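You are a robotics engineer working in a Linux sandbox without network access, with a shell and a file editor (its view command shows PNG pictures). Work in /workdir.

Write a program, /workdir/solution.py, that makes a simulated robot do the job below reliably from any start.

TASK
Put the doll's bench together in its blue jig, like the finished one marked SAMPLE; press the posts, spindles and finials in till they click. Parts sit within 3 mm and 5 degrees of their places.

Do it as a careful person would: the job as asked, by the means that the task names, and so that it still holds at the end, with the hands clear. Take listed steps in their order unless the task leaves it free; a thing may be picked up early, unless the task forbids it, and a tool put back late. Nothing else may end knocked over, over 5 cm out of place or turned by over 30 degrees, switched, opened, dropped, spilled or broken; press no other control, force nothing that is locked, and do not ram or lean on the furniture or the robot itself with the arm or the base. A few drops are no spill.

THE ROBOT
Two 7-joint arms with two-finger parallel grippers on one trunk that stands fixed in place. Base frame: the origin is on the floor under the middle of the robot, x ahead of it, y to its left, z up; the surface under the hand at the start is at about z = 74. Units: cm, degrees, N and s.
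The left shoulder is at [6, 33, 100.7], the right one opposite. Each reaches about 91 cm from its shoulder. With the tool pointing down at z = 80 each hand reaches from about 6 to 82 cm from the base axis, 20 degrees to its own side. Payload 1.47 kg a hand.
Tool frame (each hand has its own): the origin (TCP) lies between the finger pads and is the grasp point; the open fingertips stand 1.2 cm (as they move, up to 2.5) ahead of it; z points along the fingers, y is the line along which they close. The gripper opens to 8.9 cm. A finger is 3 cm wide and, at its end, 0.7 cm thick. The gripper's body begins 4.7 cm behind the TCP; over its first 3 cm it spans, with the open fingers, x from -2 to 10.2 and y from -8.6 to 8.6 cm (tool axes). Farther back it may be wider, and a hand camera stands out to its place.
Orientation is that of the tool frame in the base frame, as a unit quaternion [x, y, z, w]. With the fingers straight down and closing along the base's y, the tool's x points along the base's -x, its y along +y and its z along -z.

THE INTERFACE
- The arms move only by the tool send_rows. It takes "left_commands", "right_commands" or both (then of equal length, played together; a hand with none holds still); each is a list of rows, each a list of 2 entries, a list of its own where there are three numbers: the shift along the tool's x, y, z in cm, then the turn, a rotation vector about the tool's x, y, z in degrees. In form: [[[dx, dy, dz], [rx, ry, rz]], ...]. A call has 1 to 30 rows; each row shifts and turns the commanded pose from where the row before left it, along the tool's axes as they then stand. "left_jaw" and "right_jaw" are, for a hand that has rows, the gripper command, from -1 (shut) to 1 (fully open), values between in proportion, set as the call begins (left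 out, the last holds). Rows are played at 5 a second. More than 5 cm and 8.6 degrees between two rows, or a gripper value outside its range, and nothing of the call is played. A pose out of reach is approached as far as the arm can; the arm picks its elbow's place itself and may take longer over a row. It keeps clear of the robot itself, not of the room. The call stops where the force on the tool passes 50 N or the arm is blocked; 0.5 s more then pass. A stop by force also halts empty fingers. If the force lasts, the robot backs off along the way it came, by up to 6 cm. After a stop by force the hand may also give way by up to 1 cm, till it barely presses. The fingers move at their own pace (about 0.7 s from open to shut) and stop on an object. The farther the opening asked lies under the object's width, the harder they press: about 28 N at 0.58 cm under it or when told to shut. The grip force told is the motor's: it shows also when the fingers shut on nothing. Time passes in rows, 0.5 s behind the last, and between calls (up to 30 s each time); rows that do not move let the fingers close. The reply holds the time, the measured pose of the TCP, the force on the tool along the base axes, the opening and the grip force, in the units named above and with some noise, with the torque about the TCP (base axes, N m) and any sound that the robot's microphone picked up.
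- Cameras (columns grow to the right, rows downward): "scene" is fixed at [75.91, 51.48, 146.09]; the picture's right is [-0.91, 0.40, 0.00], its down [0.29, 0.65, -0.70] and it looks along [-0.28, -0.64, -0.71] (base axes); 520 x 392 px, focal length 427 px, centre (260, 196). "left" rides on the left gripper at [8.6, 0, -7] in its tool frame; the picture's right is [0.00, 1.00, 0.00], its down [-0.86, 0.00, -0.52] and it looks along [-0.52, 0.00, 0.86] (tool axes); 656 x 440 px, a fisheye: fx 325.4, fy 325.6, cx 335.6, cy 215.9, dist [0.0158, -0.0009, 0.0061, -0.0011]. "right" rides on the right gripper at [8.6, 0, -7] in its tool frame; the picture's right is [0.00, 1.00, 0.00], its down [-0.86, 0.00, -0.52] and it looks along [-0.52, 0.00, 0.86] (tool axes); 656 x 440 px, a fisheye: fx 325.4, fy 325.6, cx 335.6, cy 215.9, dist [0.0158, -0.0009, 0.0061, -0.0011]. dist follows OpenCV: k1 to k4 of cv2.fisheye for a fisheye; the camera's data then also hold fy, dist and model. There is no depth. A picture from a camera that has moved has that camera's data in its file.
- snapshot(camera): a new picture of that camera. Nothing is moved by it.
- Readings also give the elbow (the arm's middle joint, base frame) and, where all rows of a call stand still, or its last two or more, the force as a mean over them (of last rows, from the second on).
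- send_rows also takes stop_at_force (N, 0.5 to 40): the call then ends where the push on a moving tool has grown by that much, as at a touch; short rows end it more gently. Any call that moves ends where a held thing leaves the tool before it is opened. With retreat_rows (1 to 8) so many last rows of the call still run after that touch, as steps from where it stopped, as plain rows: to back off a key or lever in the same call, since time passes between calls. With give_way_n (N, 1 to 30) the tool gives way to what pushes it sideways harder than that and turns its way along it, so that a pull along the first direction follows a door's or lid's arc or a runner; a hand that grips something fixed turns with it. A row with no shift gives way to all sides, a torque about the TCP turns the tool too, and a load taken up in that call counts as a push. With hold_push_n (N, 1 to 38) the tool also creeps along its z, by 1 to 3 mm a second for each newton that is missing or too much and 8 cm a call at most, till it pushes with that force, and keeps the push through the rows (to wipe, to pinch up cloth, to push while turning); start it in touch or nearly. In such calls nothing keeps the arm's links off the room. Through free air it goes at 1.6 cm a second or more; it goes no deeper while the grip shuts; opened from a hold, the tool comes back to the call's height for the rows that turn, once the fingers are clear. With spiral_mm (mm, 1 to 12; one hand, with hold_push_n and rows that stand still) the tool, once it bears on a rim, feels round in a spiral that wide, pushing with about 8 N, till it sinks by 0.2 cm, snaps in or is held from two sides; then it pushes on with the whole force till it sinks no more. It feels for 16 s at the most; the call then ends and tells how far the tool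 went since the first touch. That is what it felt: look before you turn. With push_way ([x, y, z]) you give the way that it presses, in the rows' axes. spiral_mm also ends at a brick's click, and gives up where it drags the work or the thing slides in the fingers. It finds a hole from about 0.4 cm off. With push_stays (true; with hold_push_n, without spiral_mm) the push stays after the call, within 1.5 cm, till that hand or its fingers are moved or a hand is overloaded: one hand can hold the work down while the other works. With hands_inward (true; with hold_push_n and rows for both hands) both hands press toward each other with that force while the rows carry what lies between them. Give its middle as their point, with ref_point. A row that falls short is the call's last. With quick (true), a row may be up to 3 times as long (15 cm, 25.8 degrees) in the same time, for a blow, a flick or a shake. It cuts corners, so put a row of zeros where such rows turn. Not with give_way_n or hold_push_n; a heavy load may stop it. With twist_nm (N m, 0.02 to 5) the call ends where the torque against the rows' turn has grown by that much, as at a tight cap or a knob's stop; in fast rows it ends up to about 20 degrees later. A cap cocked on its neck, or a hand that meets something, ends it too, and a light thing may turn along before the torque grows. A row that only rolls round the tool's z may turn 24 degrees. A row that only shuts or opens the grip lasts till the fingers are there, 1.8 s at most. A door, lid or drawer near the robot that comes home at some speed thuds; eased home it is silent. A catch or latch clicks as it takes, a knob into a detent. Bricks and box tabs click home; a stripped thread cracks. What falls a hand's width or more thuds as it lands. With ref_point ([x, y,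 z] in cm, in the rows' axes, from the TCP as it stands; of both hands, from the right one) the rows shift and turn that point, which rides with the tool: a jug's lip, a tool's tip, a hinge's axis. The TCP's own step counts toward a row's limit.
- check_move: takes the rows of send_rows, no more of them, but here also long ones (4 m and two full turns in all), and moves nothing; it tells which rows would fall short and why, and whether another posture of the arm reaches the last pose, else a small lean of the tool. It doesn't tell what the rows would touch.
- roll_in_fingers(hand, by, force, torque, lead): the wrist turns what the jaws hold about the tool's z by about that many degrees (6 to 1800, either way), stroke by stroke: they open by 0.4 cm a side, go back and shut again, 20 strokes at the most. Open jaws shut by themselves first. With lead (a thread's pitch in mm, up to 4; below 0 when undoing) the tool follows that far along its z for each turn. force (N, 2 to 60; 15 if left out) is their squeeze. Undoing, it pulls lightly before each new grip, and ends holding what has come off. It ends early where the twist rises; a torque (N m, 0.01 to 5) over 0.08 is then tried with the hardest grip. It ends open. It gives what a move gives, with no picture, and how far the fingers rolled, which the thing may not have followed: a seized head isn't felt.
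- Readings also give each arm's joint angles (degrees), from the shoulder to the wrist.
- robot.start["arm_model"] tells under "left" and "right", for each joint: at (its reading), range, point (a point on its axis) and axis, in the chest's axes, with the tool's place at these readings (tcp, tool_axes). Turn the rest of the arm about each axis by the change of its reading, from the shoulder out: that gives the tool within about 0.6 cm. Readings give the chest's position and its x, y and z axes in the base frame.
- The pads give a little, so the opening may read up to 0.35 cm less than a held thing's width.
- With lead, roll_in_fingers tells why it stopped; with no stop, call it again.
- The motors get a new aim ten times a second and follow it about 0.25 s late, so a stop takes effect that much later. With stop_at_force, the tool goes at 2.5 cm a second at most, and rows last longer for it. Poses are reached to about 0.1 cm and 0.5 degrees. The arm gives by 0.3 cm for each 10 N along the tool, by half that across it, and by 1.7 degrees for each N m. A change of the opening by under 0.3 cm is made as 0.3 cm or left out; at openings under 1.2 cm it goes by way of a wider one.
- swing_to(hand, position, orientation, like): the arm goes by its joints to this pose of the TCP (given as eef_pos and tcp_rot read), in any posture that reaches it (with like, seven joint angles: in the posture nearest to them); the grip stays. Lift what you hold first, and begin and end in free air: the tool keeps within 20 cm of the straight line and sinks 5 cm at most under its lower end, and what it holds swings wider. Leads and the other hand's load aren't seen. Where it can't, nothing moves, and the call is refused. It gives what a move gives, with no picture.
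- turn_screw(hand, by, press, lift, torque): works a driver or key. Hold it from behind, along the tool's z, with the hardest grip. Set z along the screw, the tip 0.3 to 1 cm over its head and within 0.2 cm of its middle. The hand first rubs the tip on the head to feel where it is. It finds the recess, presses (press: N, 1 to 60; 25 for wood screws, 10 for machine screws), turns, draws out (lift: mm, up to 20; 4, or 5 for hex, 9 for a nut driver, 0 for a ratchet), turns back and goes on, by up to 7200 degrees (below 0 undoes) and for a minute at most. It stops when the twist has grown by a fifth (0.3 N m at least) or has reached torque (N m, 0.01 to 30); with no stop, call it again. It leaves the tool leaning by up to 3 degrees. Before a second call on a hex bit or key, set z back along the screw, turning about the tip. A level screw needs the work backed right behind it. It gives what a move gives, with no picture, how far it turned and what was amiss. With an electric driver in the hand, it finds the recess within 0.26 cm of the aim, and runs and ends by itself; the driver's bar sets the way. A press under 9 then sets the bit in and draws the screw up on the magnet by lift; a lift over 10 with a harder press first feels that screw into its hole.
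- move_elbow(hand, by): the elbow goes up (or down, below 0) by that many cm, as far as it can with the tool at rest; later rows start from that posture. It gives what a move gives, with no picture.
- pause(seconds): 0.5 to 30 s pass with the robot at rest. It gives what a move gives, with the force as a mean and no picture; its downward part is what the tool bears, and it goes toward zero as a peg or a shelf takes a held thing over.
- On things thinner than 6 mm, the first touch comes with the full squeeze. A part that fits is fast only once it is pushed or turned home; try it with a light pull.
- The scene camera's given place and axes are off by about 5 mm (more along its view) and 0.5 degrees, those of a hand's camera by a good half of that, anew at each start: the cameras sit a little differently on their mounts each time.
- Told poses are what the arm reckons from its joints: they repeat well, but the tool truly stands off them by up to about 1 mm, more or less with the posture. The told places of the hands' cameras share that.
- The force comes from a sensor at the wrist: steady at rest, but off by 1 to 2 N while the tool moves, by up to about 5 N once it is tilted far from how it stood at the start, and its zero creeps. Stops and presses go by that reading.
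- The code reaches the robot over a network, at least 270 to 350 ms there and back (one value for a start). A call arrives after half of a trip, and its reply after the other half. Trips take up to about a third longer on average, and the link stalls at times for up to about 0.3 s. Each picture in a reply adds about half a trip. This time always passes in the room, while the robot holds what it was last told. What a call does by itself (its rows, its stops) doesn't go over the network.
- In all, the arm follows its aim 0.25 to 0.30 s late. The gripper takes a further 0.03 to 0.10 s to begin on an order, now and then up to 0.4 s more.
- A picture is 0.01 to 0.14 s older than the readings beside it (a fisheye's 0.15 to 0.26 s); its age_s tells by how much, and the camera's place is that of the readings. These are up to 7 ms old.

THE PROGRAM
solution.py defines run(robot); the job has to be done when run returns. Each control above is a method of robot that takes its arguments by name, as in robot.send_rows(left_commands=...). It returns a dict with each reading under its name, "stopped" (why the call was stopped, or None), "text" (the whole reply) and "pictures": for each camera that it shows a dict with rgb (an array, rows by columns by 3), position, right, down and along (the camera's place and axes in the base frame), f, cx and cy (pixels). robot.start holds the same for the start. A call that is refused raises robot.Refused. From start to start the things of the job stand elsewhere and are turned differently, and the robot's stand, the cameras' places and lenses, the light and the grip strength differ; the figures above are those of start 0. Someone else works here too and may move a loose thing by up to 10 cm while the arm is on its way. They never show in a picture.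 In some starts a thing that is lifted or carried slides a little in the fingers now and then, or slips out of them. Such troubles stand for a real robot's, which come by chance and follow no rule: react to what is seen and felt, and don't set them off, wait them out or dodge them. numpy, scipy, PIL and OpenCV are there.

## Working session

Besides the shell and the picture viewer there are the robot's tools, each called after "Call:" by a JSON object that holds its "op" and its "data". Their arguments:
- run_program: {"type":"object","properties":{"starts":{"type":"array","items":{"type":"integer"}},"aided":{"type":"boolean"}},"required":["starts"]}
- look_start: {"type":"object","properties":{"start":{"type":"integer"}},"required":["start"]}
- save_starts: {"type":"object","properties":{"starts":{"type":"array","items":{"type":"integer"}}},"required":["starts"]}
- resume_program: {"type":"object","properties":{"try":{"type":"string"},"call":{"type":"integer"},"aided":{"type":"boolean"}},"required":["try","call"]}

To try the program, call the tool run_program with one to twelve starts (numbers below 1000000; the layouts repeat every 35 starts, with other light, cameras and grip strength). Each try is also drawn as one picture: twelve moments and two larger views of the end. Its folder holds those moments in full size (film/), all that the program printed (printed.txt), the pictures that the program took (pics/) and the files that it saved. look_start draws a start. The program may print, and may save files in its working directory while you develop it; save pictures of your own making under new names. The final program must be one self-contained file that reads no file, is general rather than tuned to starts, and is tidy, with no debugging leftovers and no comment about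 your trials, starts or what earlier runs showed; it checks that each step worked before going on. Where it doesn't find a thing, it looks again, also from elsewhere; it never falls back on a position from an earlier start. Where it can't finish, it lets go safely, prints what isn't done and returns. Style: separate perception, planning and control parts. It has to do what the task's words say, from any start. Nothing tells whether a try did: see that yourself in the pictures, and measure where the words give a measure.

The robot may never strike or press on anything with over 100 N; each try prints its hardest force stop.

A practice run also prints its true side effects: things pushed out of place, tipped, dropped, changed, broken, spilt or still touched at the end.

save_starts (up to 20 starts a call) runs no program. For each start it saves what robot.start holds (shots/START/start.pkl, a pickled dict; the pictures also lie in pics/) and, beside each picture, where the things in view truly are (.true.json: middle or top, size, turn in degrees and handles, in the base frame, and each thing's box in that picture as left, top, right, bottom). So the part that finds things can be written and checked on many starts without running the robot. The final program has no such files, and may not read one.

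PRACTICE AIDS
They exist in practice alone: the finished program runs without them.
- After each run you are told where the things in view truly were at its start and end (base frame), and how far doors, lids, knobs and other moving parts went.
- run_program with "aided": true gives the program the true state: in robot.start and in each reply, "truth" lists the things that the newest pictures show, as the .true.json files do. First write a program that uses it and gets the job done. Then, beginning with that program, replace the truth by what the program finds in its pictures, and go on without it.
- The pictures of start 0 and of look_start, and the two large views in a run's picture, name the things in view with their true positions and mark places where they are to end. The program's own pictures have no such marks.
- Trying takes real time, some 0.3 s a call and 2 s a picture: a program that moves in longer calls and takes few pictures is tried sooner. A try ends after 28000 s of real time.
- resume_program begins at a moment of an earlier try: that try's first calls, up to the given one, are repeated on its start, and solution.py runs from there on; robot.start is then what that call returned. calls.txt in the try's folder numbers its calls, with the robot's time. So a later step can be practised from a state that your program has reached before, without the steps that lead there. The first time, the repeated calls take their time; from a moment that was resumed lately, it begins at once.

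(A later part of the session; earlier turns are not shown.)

```bash
cd /workdir && cat src/b3_find.py src/c1_plan.py
```

```text
# ======================================================================================
# Perception: finding the things on the table
# ======================================================================================

TABLE_TOP, MAT_THICKNESS, RACK_HEIGHT = 74.0, 1.0, 1.6
CELL = 0.3
AREA = np.array([[26.0, -62.0], [92.0, 62.0]])      # the part of the table that the arms reach
UNSEEN = Solid(pose([AREA[1, 0] + 22, 0, TABLE_TOP]), np.array([20, 100, 25]))


class Overview:
    """What a set of views shows on level planes above the table."""

    def __init__(self, views):
        self.views, self.layers = views, {}
        self.grid = np.stack(np.meshgrid(*[np.arange(*ends, CELL) for ends in AREA.T]), -1)
        self.taken = np.zeros(self.grid.shape[:2], bool)

    def points(self, height):
        return np.dstack([self.grid, np.full(self.taken.shape, height)])

    def layer(self, height):
        """For each view, the tints on the plane at this height, and how much they count."""
        if height not in self.layers:
            points, layer = self.points(height), []
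            for view in self.views:
                few = points[1::3, 1::3]
                steep = np.clip(4 * unit(view.eye - few)[..., 2] - 2, 0.01, 1)
                weight = cv2.resize(view.shows(few) * steep, self.taken.shape[::-1])
                layer.append((view.tints(view.colours(view.project(points))), weight))
            self.layers[height] = layer
        return self.layers[height]

    def share(self, height, *materials):
        """For each cell not yet taken, the share of the views that show one of the materials."""
        layer = self.layer(height)
        votes = sum(weight * np.max([likeness(tints, m) for m in materials], 0) for tints, weight in layer)
        return np.float32(~self.taken * votes / (sum(weight for _, weight in layer) + 0.02))

    def take(self, guess):
        """Marks the cells under a thing as explained."""
        for solid in guess.solids(0.6):
            self.taken |= solid.distances(self.points(solid.frame[2, 3])) < 0

    def matches(self, shares, length, width, least):
        """Places (position, yaw) where a patch of this size stands out by at least so much."""
        reach = int((max(length, width) / 2 + 2) / CELL)
        offsets = np.stack(np.meshgrid(*[np.arange(-reach, reach + 1) * CELL] * 2), -1)
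        yaws = np.arange(0, 180, np.clip(60 * width / length, 4, 30)) if length > width else [0]
        scores = []
        for yaw in yaws:
            beyond = (np.abs(offsets @ turn(Z * yaw)[:2, :2]) - [length / 2, width / 2]).max(-1)
            inside, ring = beyond < 0, (beyond > 0.5) & (beyond < 1.3)
            scores.append(cv2.filter2D(shares, -1, inside / inside.sum() - ring / ring.sum()))
        best = np.max(scores, 0)
        peaks = np.argwhere((best > least) & (best == cv2.dilate(best, np.ones((9, 9)))))
        for row, column in sorted(peaks, key=lambda peak: -best[tuple(peak)])[:16]:
            if not self.taken[row, column]:
                yield self.grid[row, column], yaws[np.argmax([s[row, column] for s in scores])]

    def patches(self, mask, least_width, low, high):
        """Boxes between two heights round the patches of a mask, the largest first."""
        brush = np.ones((int(least_width / CELL),) * 2)
        mask = cv2.morphologyEx(np.uint8(mask), cv2.MORPH_OPEN, brush)
        outlines = cv2.findContours(mask, cv2.RETR_EXTERNAL, cv2.CHAIN_APPROX_SIMPLE)[0]
        for outline in sorted(outlines, key=cv2.contourArea, reverse=True):
            middle, size, yaw = cv2.minAreaRect(outline)
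            frame = pose([*AREA[0] + CELL * np.array(middle), (low + high) / 2], turn(Z * yaw))
            yield Solid(frame, np.array([*CELL * (np.array(size) + 1), high - low]) / 2)

    def views_of(self, position):
        """The best few views of a place, all from one camera."""
        views = sorted(self.views, key=lambda view: np.linalg.norm(view.eye - position)
                       - 100 * view.shows(position[None])[0])
        return [view for view in views if view.camera is views[0].camera][:3]


def balance(views):
    """Learns a camera's colour cast from the mat, the greenest thing on the table."""
    points = Overview(views).points(TABLE_TOP)[::3, ::3].reshape(-1, 3)
    colours = np.vstack([view.colours(view.project(points[view.shows(points)])) for view in views])
    tints = views[0].tints(colours[(colours[:, 1] > 50) & (colours[:, 0] < 200)])
    middle = np.median(tints[tints[:, 1] < np.percentile(tints[:, 1], 10)], 0)
    for _ in range(4):
        middle = np.median(tints[np.linalg.norm(tints - middle, axis=1) < 0.09], 0)
    views[0].camera.mat_tint = views[0].camera.mat_tint + middle


@dataclass
class Room:
    """What lies under and round the parts."""
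    mat: Solid
    racks: list

    @property
    def mat_top(self):
        return self.mat.frame[2, 3] + self.mat.half[2]

    def floor(self, points):
        """Height of the mat or the table under the points."""
        level = np.asarray(points) * [1, 1, 0] + Z * self.mat.frame[2, 3]
        return self.mat_top - MAT_THICKNESS * (self.mat.distances(level) > 0)

    def solids(self, sunk=0.0):
        """The mat and the table, which may be taken as lying lower, and what stands fixed."""
        table = Solid(pose([70, 0, self.mat_top - MAT_THICKNESS - 5]), np.array([50, 100, 5]))
        return [replace(floor, frame=shifted(floor.frame, -sunk * Z))
                for floor in (table, self.mat)] + [UNSEEN, *self.racks]


def lying_guesses(shape, position, yaw, floor):
    """The ways in which a shape may lie at this place, on a floor that may have a step."""
    frame = pose([*position[:2], 0], turn(Z * yaw))
    for rotation, length, width, height in shape.lies():
        spots = np.array(list(product(*np.linspace(-0.5, 0.5, 9) * [[length], [width]], [0])))
        plane = np.linalg.lstsq(spots + Z, floor(place(frame, spots)), rcond=None)[0]
        slope = turn_onto(Z, [-plane[0], -plane[1] * isinstance(shape, Block), 1])
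        rest = frame @ pose(Z * (plane[2] + height / 2), slope)
        stepped = abs(plane[0]) + abs(plane[1]) > 1e-3
        twist = [7 if stepped else 1.5, 2 if stepped else 1, 45 / length + 1]
        yield Guess(shape, rest @ pose(rotation @ -shape.middle, rotation), [0.4, 0.3, 0.2], twist,
                    rest[:3, :3], shape.middle)


def stands(part):
    return isinstance(part.shape, Lathe) and part.frame[2, 2] > 0.7


def best_of(guesses, views, blockers=()):
    """Fits rival guesses, and returns the one that the views bear out best."""
    guesses = list(guesses)
    for guess in guesses:
        fit([guess], views, blockers)
    return max(guesses, key=lambda guess: guess.evidence)


def kind_of_rod(points, views):
    """The kind of rod whose colour shows at these points."""
    tints = [view.tints(view.colours(view.project(points))) for view in views]
    tint = np.median(np.vstack(tints), 0)
    return min((LEG, POST, SPINDLE), key=lambda rod: np.linalg.norm(rod.tint - tint))


def find_jig(overview, assembly, last=None):
    """The jig with what has been built on it, or None; it has turned by less than 90 degrees."""
    height = TABLE_TOP + MAT_THICKNESS + JIG.half[2] if last is None else last[2, 3]
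    back, frames = (X, []) if last is None else (last[:3, 1], [last])
    for shape, own in assembly.members:
        if shape in (JIG, SEAT):
            shares = overview.share(height + own[2, 3] + shape.half[2], shape.material)
            for position, yaw in list(overview.matches(shares, *2 * shape.half[:2], 0.15))[:3]:
                frames.append(pose([*position, height], turn(Z * (yaw + 180 * (heading(yaw + 90) @ back < 0)))))
    guesses = [Guess(assembly, frame, [0.5, 0.5, 0.3], [0.5, 0.5, 2]) for frame in frames]
    for guess in guesses:
        fit([guess], overview.views_of(guess.middle))
        if guess.support > 0.7:
            break
    return max((guess for guess in guesses if guess.support > 0.4), key=lambda guess: guess.evidence, default=None)


def proposals(overview, room, shape):
    """For each place where the shape may be, the rival guesses at how it stands or lies."""
    level = room.mat_top + 0.4
    if isinstance(shape, Block):
        shares = overview.share(level + shape.half[2], BROWN)
        for position, yaw in overview.matches(shares, *2 * shape.half[:2], 0.45):
            yield list(lying_guesses(shape, position, yaw, room.floor))
    elif shape is FINIAL:
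        for material in (BROWN, DUSKY):
            for position, yaw in overview.matches(overview.share(level, material), 2.2, 1.2, 0.35):
                yield [guess for skew in (-30, 0, 30, 90)
                       for guess in lying_guesses(shape, position, yaw + skew, room.floor)]
    else:
        shares = np.min([overview.share(level + up, BROWN, PALE) for up in (1.6, 3, 4.6, 6.6)], 0)
        for position, _ in overview.matches(shares, 0.9, 0.9, 0.3):
            points = [*position, level] + np.linspace(2, 7, 6)[:, None] * Z
            if kind_of_rod(points, overview.views_of(points[2])) is shape:
                yield [Guess(shape, pose([*position, room.mat_top + 0.1]), [0.25, 0.25, 0.1], 0.7)]
        shares = overview.share(level, shape.material)
        for position, yaw in overview.matches(shares, shape.length, 1.2, 0.45):
            points = [*position, level] + np.linspace(-3, 3, 7)[:, None] * heading(yaw)
            if kind_of_rod(points, overview.views_of(points[3])) is shape:
                yield list(lying_guesses(shape, position, yaw, room.floor))


def find_things(overview, bench, wanted):
    """The room, and up to the wanted number of loose parts of each shape."""
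    mat_top, loose = bench.frame[2, 3] - JIG.half[2], []
    green = np.uint8(overview.share(mat_top, GREEN, BLUE) > 0.6)
    green = cv2.morphologyEx(cv2.medianBlur(green, 7), cv2.MORPH_CLOSE, np.ones((21, 21)))
    room = Room(next(overview.patches(green, 5, mat_top - 3, mat_top)), [])
    overview.take(bench)
    for shape in (SEAT, RAIL, LEG, POST, SPINDLE, FINIAL):
        found = []
        for guesses in proposals(overview, room, shape) if wanted[shape] else ():
            known = [solid for thing in [bench, *loose, *found] for solid in thing.solids()]
            guess = best_of(guesses, overview.views_of(guesses[0].middle), known)
            if guess.support > 0.45 and guess.seen > 25 and UNSEEN.distances(guess.middle) > 4:
                found.append(guess)
                overview.take(guess)
            if sum(guess.support > 0.65 for guess in found) >= wanted[shape]:
                break
        loose += sorted(found, key=lambda guess: -guess.support)[:wanted[shape]]
    ground = overview.points(mat_top - 1.5)
    grey = (overview.share(mat_top + 1.0, GREY) > 0.45) & (room.mat.distances(ground) < -1.2)
    for part in filter(stands, loose):
        grey |= np.linalg.norm(overview.grid - part.middle[:2], axis=-1) < 1.4
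    room.racks = list(overview.patches(grey, 1.3, mat_top, mat_top + RACK_HEIGHT))
    return room, loose
# ======================================================================================
# Planning
# ======================================================================================

WRIST_BACK, WRIST_OFFSET = 24.7, 7.6    # from the TCP back to the wrist, and across to joint 6
STRETCH = 63.9                          # longest usable span from shoulder to joint 6
ARM_RADIUS = 6.0
CAMERA_PLACE = np.array([8.6, 0, -7])   # in the tool frame
SIGHT = 24.0                            # angle from the tool's z at which the camera sees best
AZIMUTHS = np.arange(-180, 180, 15)
ROLL_LIMIT = 148.0                      # beyond this angle of joint 7 the arm throws its elbow


class Chain:
    """Kinematics of one arm, for many poses at once."""

    def __init__(self, model, chest, chest_axes):
        axes = np.array(chest_axes, float).T
        self.rest = np.radians(model["at"])
        self.low, self.high = np.radians(model["range"]).T + np.radians([[5], [-5]])
        self.points = np.array(model["point"]) @ axes.T + chest
        self.axes = unit(np.array(model["axis"]) @ axes.T)
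        self.tcp = axes @ model["tcp"] + chest
        self.tool = Rotation.from_matrix(axes @ np.array(model["tool_axes"]).T).as_matrix()
        self.shoulder = self.points[0]
        self.skews = [np.cross(np.eye(3), axis) for axis in self.axes]

    def forward(self, joints):
        """TCP positions and rotations, and a point on and the direction of each joint's axis."""
        count = len(joints)
        rotation, offset = np.tile(np.eye(3), (count, 1, 1)), np.zeros((count, 3))
        points, axes = np.zeros((2, count, 7, 3))
        for j, skew in enumerate(self.skews):
            points[:, j] = rotation @ self.points[j] + offset
            axes[:, j] = rotation @ self.axes[j]
            angle = (joints[:, j] - self.rest[j])[:, None, None]
            rotation = rotation @ (np.eye(3) + np.sin(angle) * skew
                                   + (1 - np.cos(angle)) * (skew @ skew))
            offset = points[:, j] - rotation @ self.points[j]
        return rotation @ self.tcp + offset, rotation @ self.tool, points, axes

    def descend(self, poses, joints, rounds, elbow_freedom=1.0):
        """Damped least squares from the given joints: the joints reached and the misses."""
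        weight = np.array([1, 1, elbow_freedom, 1, 1, 1, 1])
        for _ in range(rounds):
            position, rotation, points, axes = self.forward(joints)
            twist = Rotation.from_matrix(poses[:, :3, :3] @ rotation.transpose(0, 2, 1))
            miss = np.hstack([(poses[:, :3, 3] - position) / 30, twist.as_rotvec()])
            slopes = np.concatenate([np.cross(axes, position[:, None] - points) / 30, axes], 2)
            slopes = slopes * weight[:, None]
            gram = slopes.transpose(0, 2, 1) @ slopes + 5e-4 * np.eye(6)
            step = (slopes @ np.linalg.solve(gram, miss[..., None]))[..., 0] * weight
            step *= np.minimum(1, 0.4 / np.maximum(np.abs(step).max(1, keepdims=True), 1e-9))
            joints = np.clip(joints + step, self.low, self.high)
        return joints, 30 * np.linalg.norm(miss, axis=1)

    def span(self, poses):
        """Shortest distance from the shoulder to joint 6 with the tool at these poses."""
        along = poses[..., :3, 2]
        to_shoulder = self.shoulder - poses[..., :3, 3] + WRIST_BACK * along
        across = to_shoulder - (to_shoulder * along).sum(-1, keepdims=True) * along
        return np.linalg.norm(to_shoulder - WRIST_OFFSET * unit(across), axis=-1)

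    def postures(self, poses):
        """An elbow-up posture for each pose and its strain (infinite where there is none)."""
        poses = np.asarray(poses)
        joints, strain = np.zeros((len(poses), 7)), np.full(len(poses), np.inf)
        span = self.span(poses)
        near = np.flatnonzero(span < STRETCH)
        if not len(near):
            return joints, strain
        wrist = poses[near, :3, 3] - WRIST_BACK * poses[near, :3, 2] - self.shoulder
        seeds = np.tile(np.radians([0, 20, 0, 100, 0, 50, 0]), (3, len(near), 1))
        seeds[..., 0] = np.arctan2(wrist[:, 1], wrist[:, 0]) * np.sign(self.axes[0, 2])
        seeds[..., 6] = np.radians([[-110], [0], [110]])
        found, miss = self.descend(np.tile(poses[near], (3, 1, 1)), seeds.reshape(-1, 7), 26, 0.3)
        size = np.degrees(np.abs(found))
        cost = (size[:, 6] / 150) ** 4 + (size[:, 4] / 110) ** 4 + (size[:, 2] / 40) ** 2
        cost += np.maximum(size[:, 3] - 145, 0) / 20
        cost[(miss > 0.3) | (size[:, 6] > ROLL_LIMIT) | (size[:, 4] > 130)] = np.inf
        best = cost.reshape(3, -1).argmin(0) * len(near) + np.arange(len(near))
        joints[near] = found[best]
        strain[near] = cost[best] + (np.maximum(span[near] - 58, 0) / 5) ** 2
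        return joints, strain

    def follows(self, joints, path, obstacles):
        """Whether the arm, starting from these joints, keeps to the path with its wrist in range."""
        postures = [joints]
        roll = max(abs(joints[6]) + 0.05, np.radians(ROLL_LIMIT + 6))
        for frame in path:
            (joints,), (miss,) = self.descend(frame[None], joints[None], 4)
            if miss > 0.3:
                (joints,), (miss,) = self.descend(frame[None], joints[None], 16)
            if miss > 0.8 or abs(joints[6]) > roll or abs(joints[4]) > np.radians(150):
                return False
            postures.append(joints)
        room = self.elbow_room(np.array(postures), obstacles)
        return room.min() >= min(room[0] - 0.5, 0)

    def elbow_room(self, joints, obstacles):
        """For each posture, how far the arm from the elbow to the wrist keeps off the obstacles."""
        points = self.forward(joints)[2]
        arm = points[:, 3:4] + (points[:, 5:6] - points[:, 3:4]) * np.linspace(0, 1, 6)[:, None]
        return np.min([solid.distances(arm) for solid in obstacles], (0, 2)) - ARM_RADIUS

    def drawn_in(self, frame):
        """The pose, moved level towards the shoulder until it is within reach."""
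        inward = unit((self.shoulder - frame[:3, 3]) * [1, 1, 0])
        for _ in range(6):
            frame = shifted(frame, inward * max(self.span(frame) - STRETCH + 0.3, 0))
        return frame


def box_skin(low, high, spacing, margin=0.0):
    """Points (x, y, z, margin) all over the faces of a box."""
    counts = [max(2, int(np.ceil((b - a) / spacing)) + 1) for a, b in zip(low, high)]
    index = np.indices(counts).reshape(3, -1).T
    index = index[((index == 0) | (index == np.array(counts) - 1)).any(1)]
    points = low + index / (np.array(counts) - 1) * np.subtract(high, low)
    return np.column_stack([points, np.full(len(points), margin)])


def fingertip(gap):
    """How far the fingertips stand ahead of the TCP at this opening."""
    return np.sqrt(5.5 ** 2 - (gap / 2 - 0.9) ** 2) - 3.0


def gripper_skin(gap):
    """Balls (x, y, z, radius) in the tool frame that cover the gripper and its camera."""
    tip, pad = fingertip(gap), gap / 2
    knuckle = np.linspace([0, pad + 1.0, tip - 4.6, 1.0],
                          [0, 5.2 + 0.35 * gap, -4.3 - 0.3 * gap, 1.1], 5)
    finger = np.vstack([box_skin([-1.55, pad, tip - 1.0], [1.55, pad + 0.75, tip], 0.65),
                        box_skin([-1.55, pad, tip - 5.0], [1.55, pad + 1.5, tip - 1.0], 0.8),
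                        knuckle + [0.6, 0, 0, 0], knuckle - [0.6, 0, 0, 0]])
    return np.vstack([finger, finger * [1, -1, 1, 1],
                      box_skin([-1.6, -4.6, -10], [2.7, 4.6, -5.5], 1.3, 1.0),
                      box_skin([-2.3, -3.6, -16], [2.3, 3.6, -10], 2.2, 1.9),
                      [[-4.3, y, z, 2.0] for y in (-1, 1) for z in (-9.3, -11.8)],
                      [[9.6, 0, -8.5, 2.7], [6.5, 0, -10.8, 1.6]],
                      [[0, 0, -18, 5.6], [0, 0, -22, 5.6], [0, 0, -26, 6.5]]])


def part_skin(shape, hold):
    """Balls in the tool frame that cover a held part."""
    if isinstance(shape, Block):
        balls = box_skin(-shape.half, shape.half, 1.2)
    else:
        heights = np.arange(0.3, shape.length, 0.5)
        balls = np.column_stack([heights[:, None] * Z, shape.radius_at(heights)])
    return np.column_stack([place(inverse(hold), balls[:, :3]), balls[:, 3]])


def finger_solids(tool, gap):
    """Boxes round the fingers and the gripper's body, for telling what they hide."""
    tip, solids = fingertip(gap), [Solid(tool @ pose([0, 0, -7.5]), np.array([3.4, 6.0, 3.0]))]
    for side in (-1, 1):
        for middle, half in (([0, gap / 2 + 0.45, tip - 2.5], [1.6, 0.45, 2.55]),
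                             ([0, gap / 2 + 0.85, tip - 3.0], [1.6, 0.75, 2.05]),
                             ([0, gap / 2 + 3.0, tip - 5.6], [1.7, 2.9, 1.7])):
            solids.append(Solid(tool @ pose(np.multiply(middle, [1, side, 1])), np.array(half)))
    return solids


def arm_solids(chain, joints, tool, gap):
    """What an arm and its gripper take up."""
    points = chain.forward(joints[None])[2][0]
    corners = [*points[[1, 3, 5]], *place(tool, [-WRIST_BACK * Z, -16 * Z])]
    return ([Solid.capsule(a, b, ARM_RADIUS) for a, b in zip(corners, corners[1:])]
            + [Solid.capsule(*place(tool, [[9.6, 0, -8.5], [5, 0, -11]]), 2.7)]
            + finger_solids(tool, gap))


def clearances(poses, skin, obstacles):
    """For each tool pose, the least distance from the balls of the skin to any obstacle, up to 3."""
    def placed(frames, points):
        return points @ frames[:, :3, :3].transpose(0, 2, 1) + frames[:, None, :3, 3]

    poses = np.asarray(poses)
    least = np.full(len(poses), 3.0)
    cells, owners = np.unique(skin[:, :3] // 6, axis=0, return_inverse=True)
    clusters = [skin[owners.ravel() == k] for k in range(len(cells))]
    middles = np.array([balls[:, :3].mean(0) for balls in clusters])
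    sizes = [(np.linalg.norm(balls[:, :3] - middle, axis=1) + balls[:, 3]).max()
             for balls, middle in zip(clusters, middles)]
    middles = placed(poses, middles)
    for solid in obstacles:
        near = solid.distances(middles) - sizes < least[:, None]
        for k in np.flatnonzero(near.any(0)):
            which, balls = near[:, k], clusters[k]
            room = solid.distances(placed(poses[which], balls[:, :3])) - balls[:, 3]
            least[which] = np.minimum(least[which], room.min(1))
    return least


def rate(chain, poses, skin, obstacles, least=0.2, rises=(0.0,)):
    """What each tool pose costs in strain and tight fit; infinite where it can't be taken.

    The poses must also be open to the arm when raised by each of the rises.
    """
    poses = np.asarray(poses)
    costs = np.zeros(len(poses))
    raised = [poses + (pose(Z * rise) - pose()) for rise in rises]
    for frames in raised:
        costs[chain.span(frames) >= STRETCH] = np.inf
    for frames in raised:
        live = np.flatnonzero(np.isfinite(costs))
        room = clearances(frames[live], skin, obstacles)
        costs[live] += np.where(room >= least, 0.5 / (np.maximum(room, 0) + 0.2), np.inf) / len(rises)
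    for frames in raised[:1] + raised[1:][-1:]:
        live = np.flatnonzero(np.isfinite(costs))
        joints, strain = chain.postures(frames[live])
        strain[chain.elbow_room(joints, obstacles) < 1.5] = np.inf
        costs[live] += strain / min(len(rises), 2)
    return costs


def cheapest(costs, count):
    """Indices of the lowest finite costs."""
    return [k for k in np.argsort(costs)[:count] if np.isfinite(costs[k])]


def viewpoints(target, tilts, distances):
    """Tool poses whose camera sees the target, from all round at these tilts from plumb."""
    poses = []
    for azimuth, tilt, reach in product(AZIMUTHS, tilts, distances):
        eye = target - reach * pointing(azimuth, tilt)[:, 2]
        for rotation in (pointing(azimuth, tilt - SIGHT), pointing(azimuth + 180, -tilt - SIGHT)):
            poses.append(pose(eye - rotation @ CAMERA_PLACE, rotation))
    return np.array(poses)


def wrist_turns(start, goal, count):
    """The two ways of turning the tool from one rotation to another, the shorter first."""
    tilts, spins = [], []
    for rotation in (start, goal):
        tilt = turn_onto(-Z, rotation[:, 2])
        tilts.append(turn_vector(tilt))
        spins.append(bearing(-(tilt.T @ rotation)[:, 0]))
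    short = (spins[1] - spins[0] + 180) % 360 - 180
    for spin in (short, short - np.copysign(360, short)):
        steps = max(count, int((abs(spin) + np.linalg.norm(tilts[1] - tilts[0])) / 7.5) + 1)
        yield [turn(tilts[0] + (tilts[1] - tilts[0]) * t) @ pointing(spins[0] + spin * t)
               for t in np.arange(steps + 1) / steps]


def routes(chain, start, goal):
    """Paths from start to goal: straight, then over the top, then backing out and in as well."""
    count = int(distance(start, goal)[0] / 4) + 1
    turns = list(wrist_turns(start[:3, :3], goal[:3, :3], count))
    for backs, rotations in product(((0, 0), (12, 0), (0, 12), (12, 12)), turns):
        out, into = (shifted(end, -back * end[:3, 2] * [1, 1, 0]) for end, back in zip((start, goal), backs))
        if any(back and end[2, 2] < -0.9 for end, back in zip((start, goal), backs)):
            continue
        top = max(start[2, 3], goal[2, 3])
        for first, last in [(start[2, 3], goal[2, 3])] + [(top + up,) * 2 for up in (0, 3, 6, 10, 15, 21)]:
            line = np.linspace([*out[:2, 3], first], [*into[:2, 3], last], len(rotations))
            path = [start]
            for corner in [out, *(chain.drawn_in(pose(*p)) for p in zip(line, rotations)), into, goal]:
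                if max(distance(path[-1], corner)) > 1e-3:
                    path += between(path[-1], corner)
            yield path


def find_route(chain, joints, start, goal, skin, obstacles):
    """Poses that lead from start to goal clear of the obstacles, or None."""
    ends = clearances([start, goal], skin, obstacles)
    for path in routes(chain, start, goal) if ends[1] > 0 else ():
        fine = np.array([start] + [p for a, b in zip(path, path[1:]) for p in between(a, b, 1.5, 4)])
        moved = np.transpose([np.linalg.norm(fine[:, :3, 3] - end[:3, 3], axis=1)
                              + turn_angles(fine, end) / 10 for end in (start, goal)])
        wanted = np.minimum((ends - 0.15 + 0.12 * np.maximum(moved - 4, 0)).min(1), 2.0)
        if (clearances(fine, skin, obstacles) >= wanted).all() and chain.follows(joints, path[1:], obstacles):
            return path[1:]
    return None
```

```bash
cd /workdir && cat src/c2_grasp.py src/c3_scene.py
```

```text
# ======================================================================================
# Planning: where the parts go, and how to hold them
# ======================================================================================

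APPROACH = 3.5      # height from which a hand comes down on a part
HOVER = 2.0         # height over its hole at which a part arrives
ENTRY = 0.35        # how deep a peg has to be in its hole before it is let go


@dataclass(eq=False)
class Spot:
    """A part's place in the jig's frame, and how deep it goes in."""
    shape: object
    frame: np.ndarray
    depth: float
    base: tuple             # the shapes by which the place is told
    clicks: bool = False

    def frames(self, bench):
        """The poses in which the part fits."""
        spins = {SEAT: [0], RAIL: [0, 180]}.get(self.shape, AZIMUTHS)
        return np.array([bench @ self.frame @ pose(rotation=turn(Z * spin)) for spin in spins])

    def nearest(self, bench, frame):
        """The pose in which the part fits with the least turn from the one that it has."""
        if isinstance(self.shape, Block):
            return min(self.frames(bench), key=lambda own: distance(own, frame)[1])
        return pose(place(bench, self.frame[:3, 3]),
                    turn_onto(frame[:3, 2], bench[:3, 2]) @ frame[:3, :3])

    def mating_points(self):
        """Where, in the part's frame, it first meets what it goes into or onto."""
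        if isinstance(self.shape, Lathe):
            return np.zeros((1, 3))
        return self.shape.bottom[[0, -1]] * [1, 1, 0] - Z * self.shape.half[2]


BACK = (SEAT, POST, SPINDLE, RAIL)
STAGES = {
    LEG: [Spot(LEG, pose([x, y, -1.35]), 3.05, (JIG,)) for x, y in LEG_SPOTS],
    SEAT: [Spot(SEAT, pose([0, 0, 7.3]), 1.05, (JIG, LEG))],
    POST: [Spot(POST, pose([x, 1.9, 7.05]), 1.05, BACK, True) for x, _ in BACK_SPOTS[::6]],
    SPINDLE: [Spot(SPINDLE, pose([x, 1.9, 7.05]), 1.05, BACK, True) for x, _ in BACK_SPOTS[1:6]],
    RAIL: [Spot(RAIL, pose([0, 1.9, 16.4]), 0.85, BACK)],
    FINIAL: [Spot(FINIAL, pose([x, 1.9, 16.9]), 0.8, BACK[1:], True) for x, _ in BACK_SPOTS[::6]],
}
SPOTS = [spot for spots in STAGES.values() for spot in spots]


class Grip(NamedTuple):
    hold: np.ndarray    # the tool's pose in the part's frame
    width: float        # where the fingers meet the part
    opening: float      # with which they come and go
    cost: float


def grip_width(shape):
    if isinstance(shape, Block):
        return 2 * shape.half[1]
    return 2 * shape.radius_at(shape.length - np.linspace(0.5, 2.6, 22)).max()


def lie_of(part):
    """How a part lies, or would lie: (rotation, length, width, height)."""
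    if isinstance(part.shape, Lathe):
        return part.shape.lies()[0]
    return max(part.shape.lies(), key=lambda lie: lie[0][2] @ part.frame[2, :3])


def pick_frames(part):
    """The frames of a part that are alike, as far as holding it goes."""
    if isinstance(part.shape, Block):
        return part.frame[None]
    if stands(part):
        return np.array([part.frame @ pose(rotation=turn(Z * spin)) for spin in AZIMUTHS])
    axis = part.frame[:3, 2]
    return pose(part.frame[:3, 3], axes_from(np.cross(Z, axis), axis))[None]


def floor_hold(shape, lie, anchor, rotation, opening, lift=0.1, inset=1.1):
    """The hold on a lying part that has the lowest fingertip corner just above the floor.

    The anchor, which comes between the pads near that corner, and the tool's rotation are given
    with x along the part, z up and the origin in its middle.
    """
    up = rotation[2]
    corner = [-1.55 * np.sign(up[0]), -(opening / 2 + 0.75) * np.sign(up[1]), fingertip(opening)]
    at = X * -inset * np.clip(4 * up[0], -1, 1)
    at[2] = (anchor[2] + up @ (corner - at) + lie[3] / 2 - lift) / up[2]
    return pose(shape.middle, lie[0].T) @ pose(anchor - rotation @ at, rotation)


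def working_grips(shape, standing=False):
    """Grips in which a part can be put in its place, if it stands or lies the right way up."""
    width, lie = grip_width(shape), shape.lies()[0]
    opening = width + 1.2
    if standing:
        leans = {25: 0, 10: 0.1, 40: 0.6, -10: 0.4, -25: 0.8, -40: 1.3, -55: 1.8, -70: 2.4}
        return [Grip(pose(Z * max(shape.length - 1.3, 2.3), pointing(0, lean)) @ pose(-1.5 * Z),
                     width, opening, cost) for lean, cost in leans.items()]
    if isinstance(shape, Block):
        options = [(off, lean, lie[3] - bite, 0.0, abs(off) / 6 + abs(lean) / 40 + 1 / bite)
                   for off, lean in product((0, -2, 2, -4, 4), (0, -15, 15, -30, 30, -42, 42))
                   for bite in ((1.2, 0.9, 0.6) if shape is SEAT else (2.2,))]
    elif shape is FINIAL:
        options = [(off, lean, 0.1, 0.0, (lean / 8) ** 2)
                   for off, lean in ((1.0, 0), (0.8, -8), (0.7, -12), (0.9, 8))]
    else:
        options = [(2.9, lean, 0.1, 1.1, 1 + abs(lean + 30) / 30) for lean in (0, -15, -30, -45)]
    return [Grip(floor_hold(shape, lie, X * off, rotation, opening, lift, inset), width, opening, cost)
            for off, lean, lift, inset, cost in options
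            for rotation in (pointing(0, lean), pointing(180, -lean))]


def carrying_grips(part):
    """Grips that are good enough for moving a part to a handier place."""
    shape, lie, grips = part.shape, lie_of(part), []
    if stands(part):
        return working_grips(shape, True)
    _, length, across, height = lie
    offs = [0.0] if shape is FINIAL else length * np.array([0, -0.15, 0.15, -0.36, 0.36])
    skews = range(-90, 90, 15) if shape is FINIAL else [0]
    lifts = np.arange(0.1, height - 1.0, 0.6) if isinstance(shape, Block) else [0.1]
    tilts, leans = range(-40, 41, 5), range(-45, 46, 15)
    for off, skew, lift, tilt, lean in product(offs, skews, lifts, tilts, leans):
        rotation = turn(Z * skew) @ turn(X * tilt) @ pointing(0, lean)
        cosine, sine = np.cos(np.radians(tilt)), abs(np.sin(np.radians(tilt)))
        if isinstance(shape, Block):
            unreached = lift + 1.05 * sine
            width, top = across * cosine + (height - unreached) * sine, height
        else:
            width = across + (length - across) * abs(np.sin(np.radians(skew)))
            unreached, top = 0.0, across * (1 + sine) / 2
        opening = round(4 * (width + (0.7 if tilt else 1.2))) / 4
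        bite = top - lift - (opening / 2 + 0.75 + width / 2) * sine
        cost = 0.6 / max(bite, 0.01) + abs(off) * across / 12 + abs(skew) / 45 + abs(lean) / 40
        if bite > 0.25:
            grips += [Grip(floor_hold(shape, lie, X * off + Z * unreached / 2, own, opening, lift),
                           width, opening, cost + abs(tilt) / 15)
                      for own in (rotation, rotation @ turn(Z * 180))]
    return grips


def grip_costs(chain, frames, grips, obstacles, rises):
    """For each grip (rows) on a part in each of the frames (columns), what the tool's pose costs."""
    costs = np.zeros((len(grips), len(frames)))
    for opening in {grip.opening for grip in grips}:
        rows = [k for k, grip in enumerate(grips) if grip.opening == opening]
        poses = frames[None] @ np.array([grips[k].hold for k in rows])[:, None]
        costs[rows] = rate(chain, poses.reshape(-1, 4, 4), gripper_skin(opening), obstacles,
                           0.2, rises).reshape(len(rows), -1)
    return costs


class Pickup(NamedTuple):
    cost: float
    hand: object = None
    part: Guess = None
    grip: Grip = None
    tool: np.ndarray = None
    spot: Spot = None       # None if the part is only to be moved

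    def __bool__(self):
        return bool(np.isfinite(self.cost))


@dataclass
class Scene:
    """All that is known about the table."""
    bench: np.ndarray = None    # the jig's frame
    room: Room = None
    loose: list = field(default_factory=list)
    placed: list = field(default_factory=list)
    clicked: list = field(default_factory=list)

    def assembly(self, shapes=(JIG, *STAGES)):
        """The jig and the parts in it, or those of them that have one of the shapes."""
        members = [(JIG, pose())] + [(spot.shape, spot.frame) for spot in self.placed]
        return Group([member for member in members if member[0] in shapes])

    def open_spots(self, shape):
        return [spot for spot in STAGES[shape] if spot not in self.placed]

    def unpressed(self):
        return [spot for spot in self.placed if spot.clicks and spot not in self.clicked]

    def things(self, without=None):
        loose = [solid for part in self.loose if part is not without for solid in part.solids(0.15)]
        return self.assembly().solids(self.bench) + loose

    def obstacles(self, without=None, sunk=0.0):
        return self.room.solids(sunk) + self.things(without)

    def forecast(self, shape):
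        """The scene as it will be when parts of this shape have their turn."""
        earlier = list(STAGES)[:list(STAGES).index(shape)]
        return replace(self, loose=[part for part in self.loose if part.shape not in earlier],
                       placed=[spot for spot in SPOTS if spot.shape in earlier or spot in self.placed])


def place_costs(scene, hand, spot, grips):
    """For each grip (rows) and each way in which the part fits (columns), the cost of placing it."""
    short = spot.depth - ENTRY if spot.shape is FINIAL else 0.0
    return grip_costs(hand.chain, spot.frames(scene.bench), grips, scene.obstacles(),
                      (short, spot.depth + HOVER))


def pick_costs(scene, hand, part, grips):
    obstacles = scene.obstacles(part, 0.25) + ([] if part.shape is FINIAL else part.solids())
    return grip_costs(hand.chain, pick_frames(part), grips, obstacles, (0, 1.2, APPROACH))


def cheapest_pickup(hand, part, grips, costs, spot=None):
    costs = costs + np.array([grip.cost for grip in grips])[:, None]
    row, column = np.unravel_index(costs.argmin(), costs.shape)
    return Pickup(costs.min(), hand, part, grips[row], pick_frames(part)[column] @ grips[row].hold, spot)


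def direct_pickup(scene, hands, parts, spots):
    """The best way to take one of the parts straight to the hardest of the spots."""
    best = {spot: Pickup(np.inf) for spot in spots}
    for hand, standing in product(hands, {stands(part) for part in parts}):
        grips = working_grips(spots[0].shape, standing)
        usable = [part for part in parts if stands(part) == standing
                  and (isinstance(part.shape, Lathe) or part.frame[2, 2] > 0.8)]
        picks = [pick_costs(scene, hand, part, grips) for part in usable]
        for spot in spots if np.isfinite(picks).any() else ():
            places = place_costs(scene, hand, spot, grips).min(1, keepdims=True)
            options = [cheapest_pickup(hand, part, grips, costs + places, spot)
                       for part, costs in zip(usable, picks)]
            best[spot] = min(best[spot], *options, key=lambda pickup: pickup.cost)
    return max(filter(None, best.values()), key=lambda pickup: pickup.cost, default=Pickup(np.inf))


def moving_pickup(scene, hands, parts):
    """The best way to take one of the parts up at all."""
    options = [Pickup(np.inf)]
    for hand, part in product(hands, parts):
        grips = carrying_grips(part)
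        options.append(cheapest_pickup(hand, part, grips, pick_costs(scene, hand, part, grips)))
    return min(options, key=lambda pickup: pickup.cost)


def early_pickup(scene, hands, current):
    """A part that has to be moved before its turn, because the growing bench would hem it in."""
    for part in scene.loose:
        if part.shape is not current and not stands(part):
            future = scene.forecast(part.shape)
            if not direct_pickup(future, hands, [part], scene.open_spots(part.shape)):
                now = moving_pickup(scene, hands, [part])
                if now.cost < moving_pickup(future, hands, [part]).cost - 0.5:
                    return now
    return Pickup(np.inf)


def resting_frames(scene, shape, lie):
    """Poses in which a part would lie free and flat in front of the robot."""
    rotation, length, width, height = lie
    corner = np.array([length / 2 + 1.5, width / 2 + 2.5, 0])
    around, frames = box_skin(-corner, corner, 1.2), []
    for x, y, yaw in product(range(38, 67, 4), range(-36, 37, 6), range(0, 360, 45)):
        frame = pose([x, y, 0], turn(Z * yaw))
        floor = scene.room.floor(place(frame, around[:, :3]))
        if np.ptp(floor) == 0:
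            frames.append(shifted(frame, Z * (floor[0] + height / 2)))
    free = clearances(frames, around, scene.room.racks + scene.things()) > 1.5
    return np.array(frames)[free] @ pose(rotation @ -shape.middle, rotation)


def follow_up_costs(scene, hands, shape, frames):
    """What it would cost to take a part from each of these resting poses to its place."""
    best, grips = np.full(len(frames), np.inf), working_grips(shape)
    for hand in hands:
        places = np.min([place_costs(scene, hand, spot, grips).min(1)
                         for spot in scene.open_spots(shape)], 0) + [grip.cost for grip in grips]
        for k in cheapest(places, 6):
            costs = grip_costs(hand.chain, frames, [grips[k]], scene.obstacles(sunk=0.25), (0, APPROACH))
            best = np.minimum(best, places[k] + costs[0])
    return best


def put_down_poses(scene, hand):
    """Where to lay down what the hand holds: tool poses, their costs and the part's frames."""
    shape, grip, lie = hand.load.shape, hand.load.grip, hand.load.lie
    frames = resting_frames(scene, shape, lie)
    later = np.minimum(follow_up_costs(scene.forecast(shape), (hand, hand.other), shape, frames), 20)
    spins = [0] if isinstance(shape, Block) else [0, 180]
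    options = list(product(np.argsort(later, kind="stable")[:150], spins, (0.0, 0.5, 1.0, 1.5)))
    held = np.array([shifted(frames[k], Z * drop) @ pose(rotation=turn(Z * spin))
                     for k, spin, drop in options])
    costs = grip_costs(hand.chain, held, [grip], scene.obstacles(sunk=0.25), (0, APPROACH))[0]
    costs += [later[k] + 6 * drop for k, _, drop in options]
    return held @ grip.hold, costs, [frames[k] for k, _, _ in options]


def poking_poses(scene, hand, points, leans, edge, obstacles=()):
    """Tool poses with the middle or the lower edge of the shut fingertips on the points, and costs."""
    options = list(product(points, leans, AZIMUTHS))
    poses = np.array([pose(point, pointing(azimuth, lean))
                      @ pose([-1.55 * edge * np.sign(lean), 0, -fingertip(0)])
                      for point, lean, azimuth in options])
    costs = rate(hand.chain, poses, gripper_skin(0), scene.obstacles(), 0.2, (0.8, HOVER))
    if obstacles:
        costs[clearances(poses, gripper_skin(0), obstacles) < 1.5] = np.inf
    return poses, costs + [(lean / (30 if edge else 12)) ** 2 for _, lean, _ in options]


def pressing_plans(scene, hands, spot):
    """Ways (cost, hand, its pose, the other hand's pose or None) to press a part in, best first.

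    A push beyond the legs would tip the bench, so the other hand then holds down its far end.
    """
    top = place(scene.bench @ spot.frame, Z * (spot.shape.length + 0.2))
    x = spot.frame[0, 3]
    y, z = (1.9, 17.7) if spot.shape is FINIAL else (-0.8, 8.1)
    rests = place(scene.bench, [[-np.sign(x) * off, y, z] for off in (4, 6.5)])
    plans = []
    for hand in hands:
        poses, costs = poking_poses(scene, hand, [top], range(-30, 31, 10), False)
        if abs(x) < LEG_SPOTS[-1][0]:
            plans += [(costs[k], hand, poses[k], None) for k in cheapest(costs, 3)]
            continue
        away = unit(top - rests[0])
        for k in cheapest(costs + poses[:, :3, 2] @ away - poses[:, :3, 0] @ away / 2, 5):
            arm = arm_solids(hand.chain, hand.chain.postures(poses[[k]])[0][0], poses[k], 0)
            holds, more = poking_poses(scene, hand.other, rests, range(-45, 46, 15), True, arm)
            plans += [(costs[k] + more[n], hand, poses[k], holds[n]) for n in cheapest(more, 1)]
    return sorted(plans, key=lambda plan: plan[0])


def sight_costs(poses, target, blockers):
    """For tool poses: the rays from the camera to the target, and a cost for a far or barred view."""
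    eyes = poses[:, :3, :3] @ CAMERA_PLACE + poses[:, :3, 3]
    barred = np.any([solid.hides(target, eyes) for solid in blockers if solid.distances(target) > 0.3], 0)
    return unit(target - eyes), np.linalg.norm(target - eyes, axis=1) / 10 + 5 * barred
```

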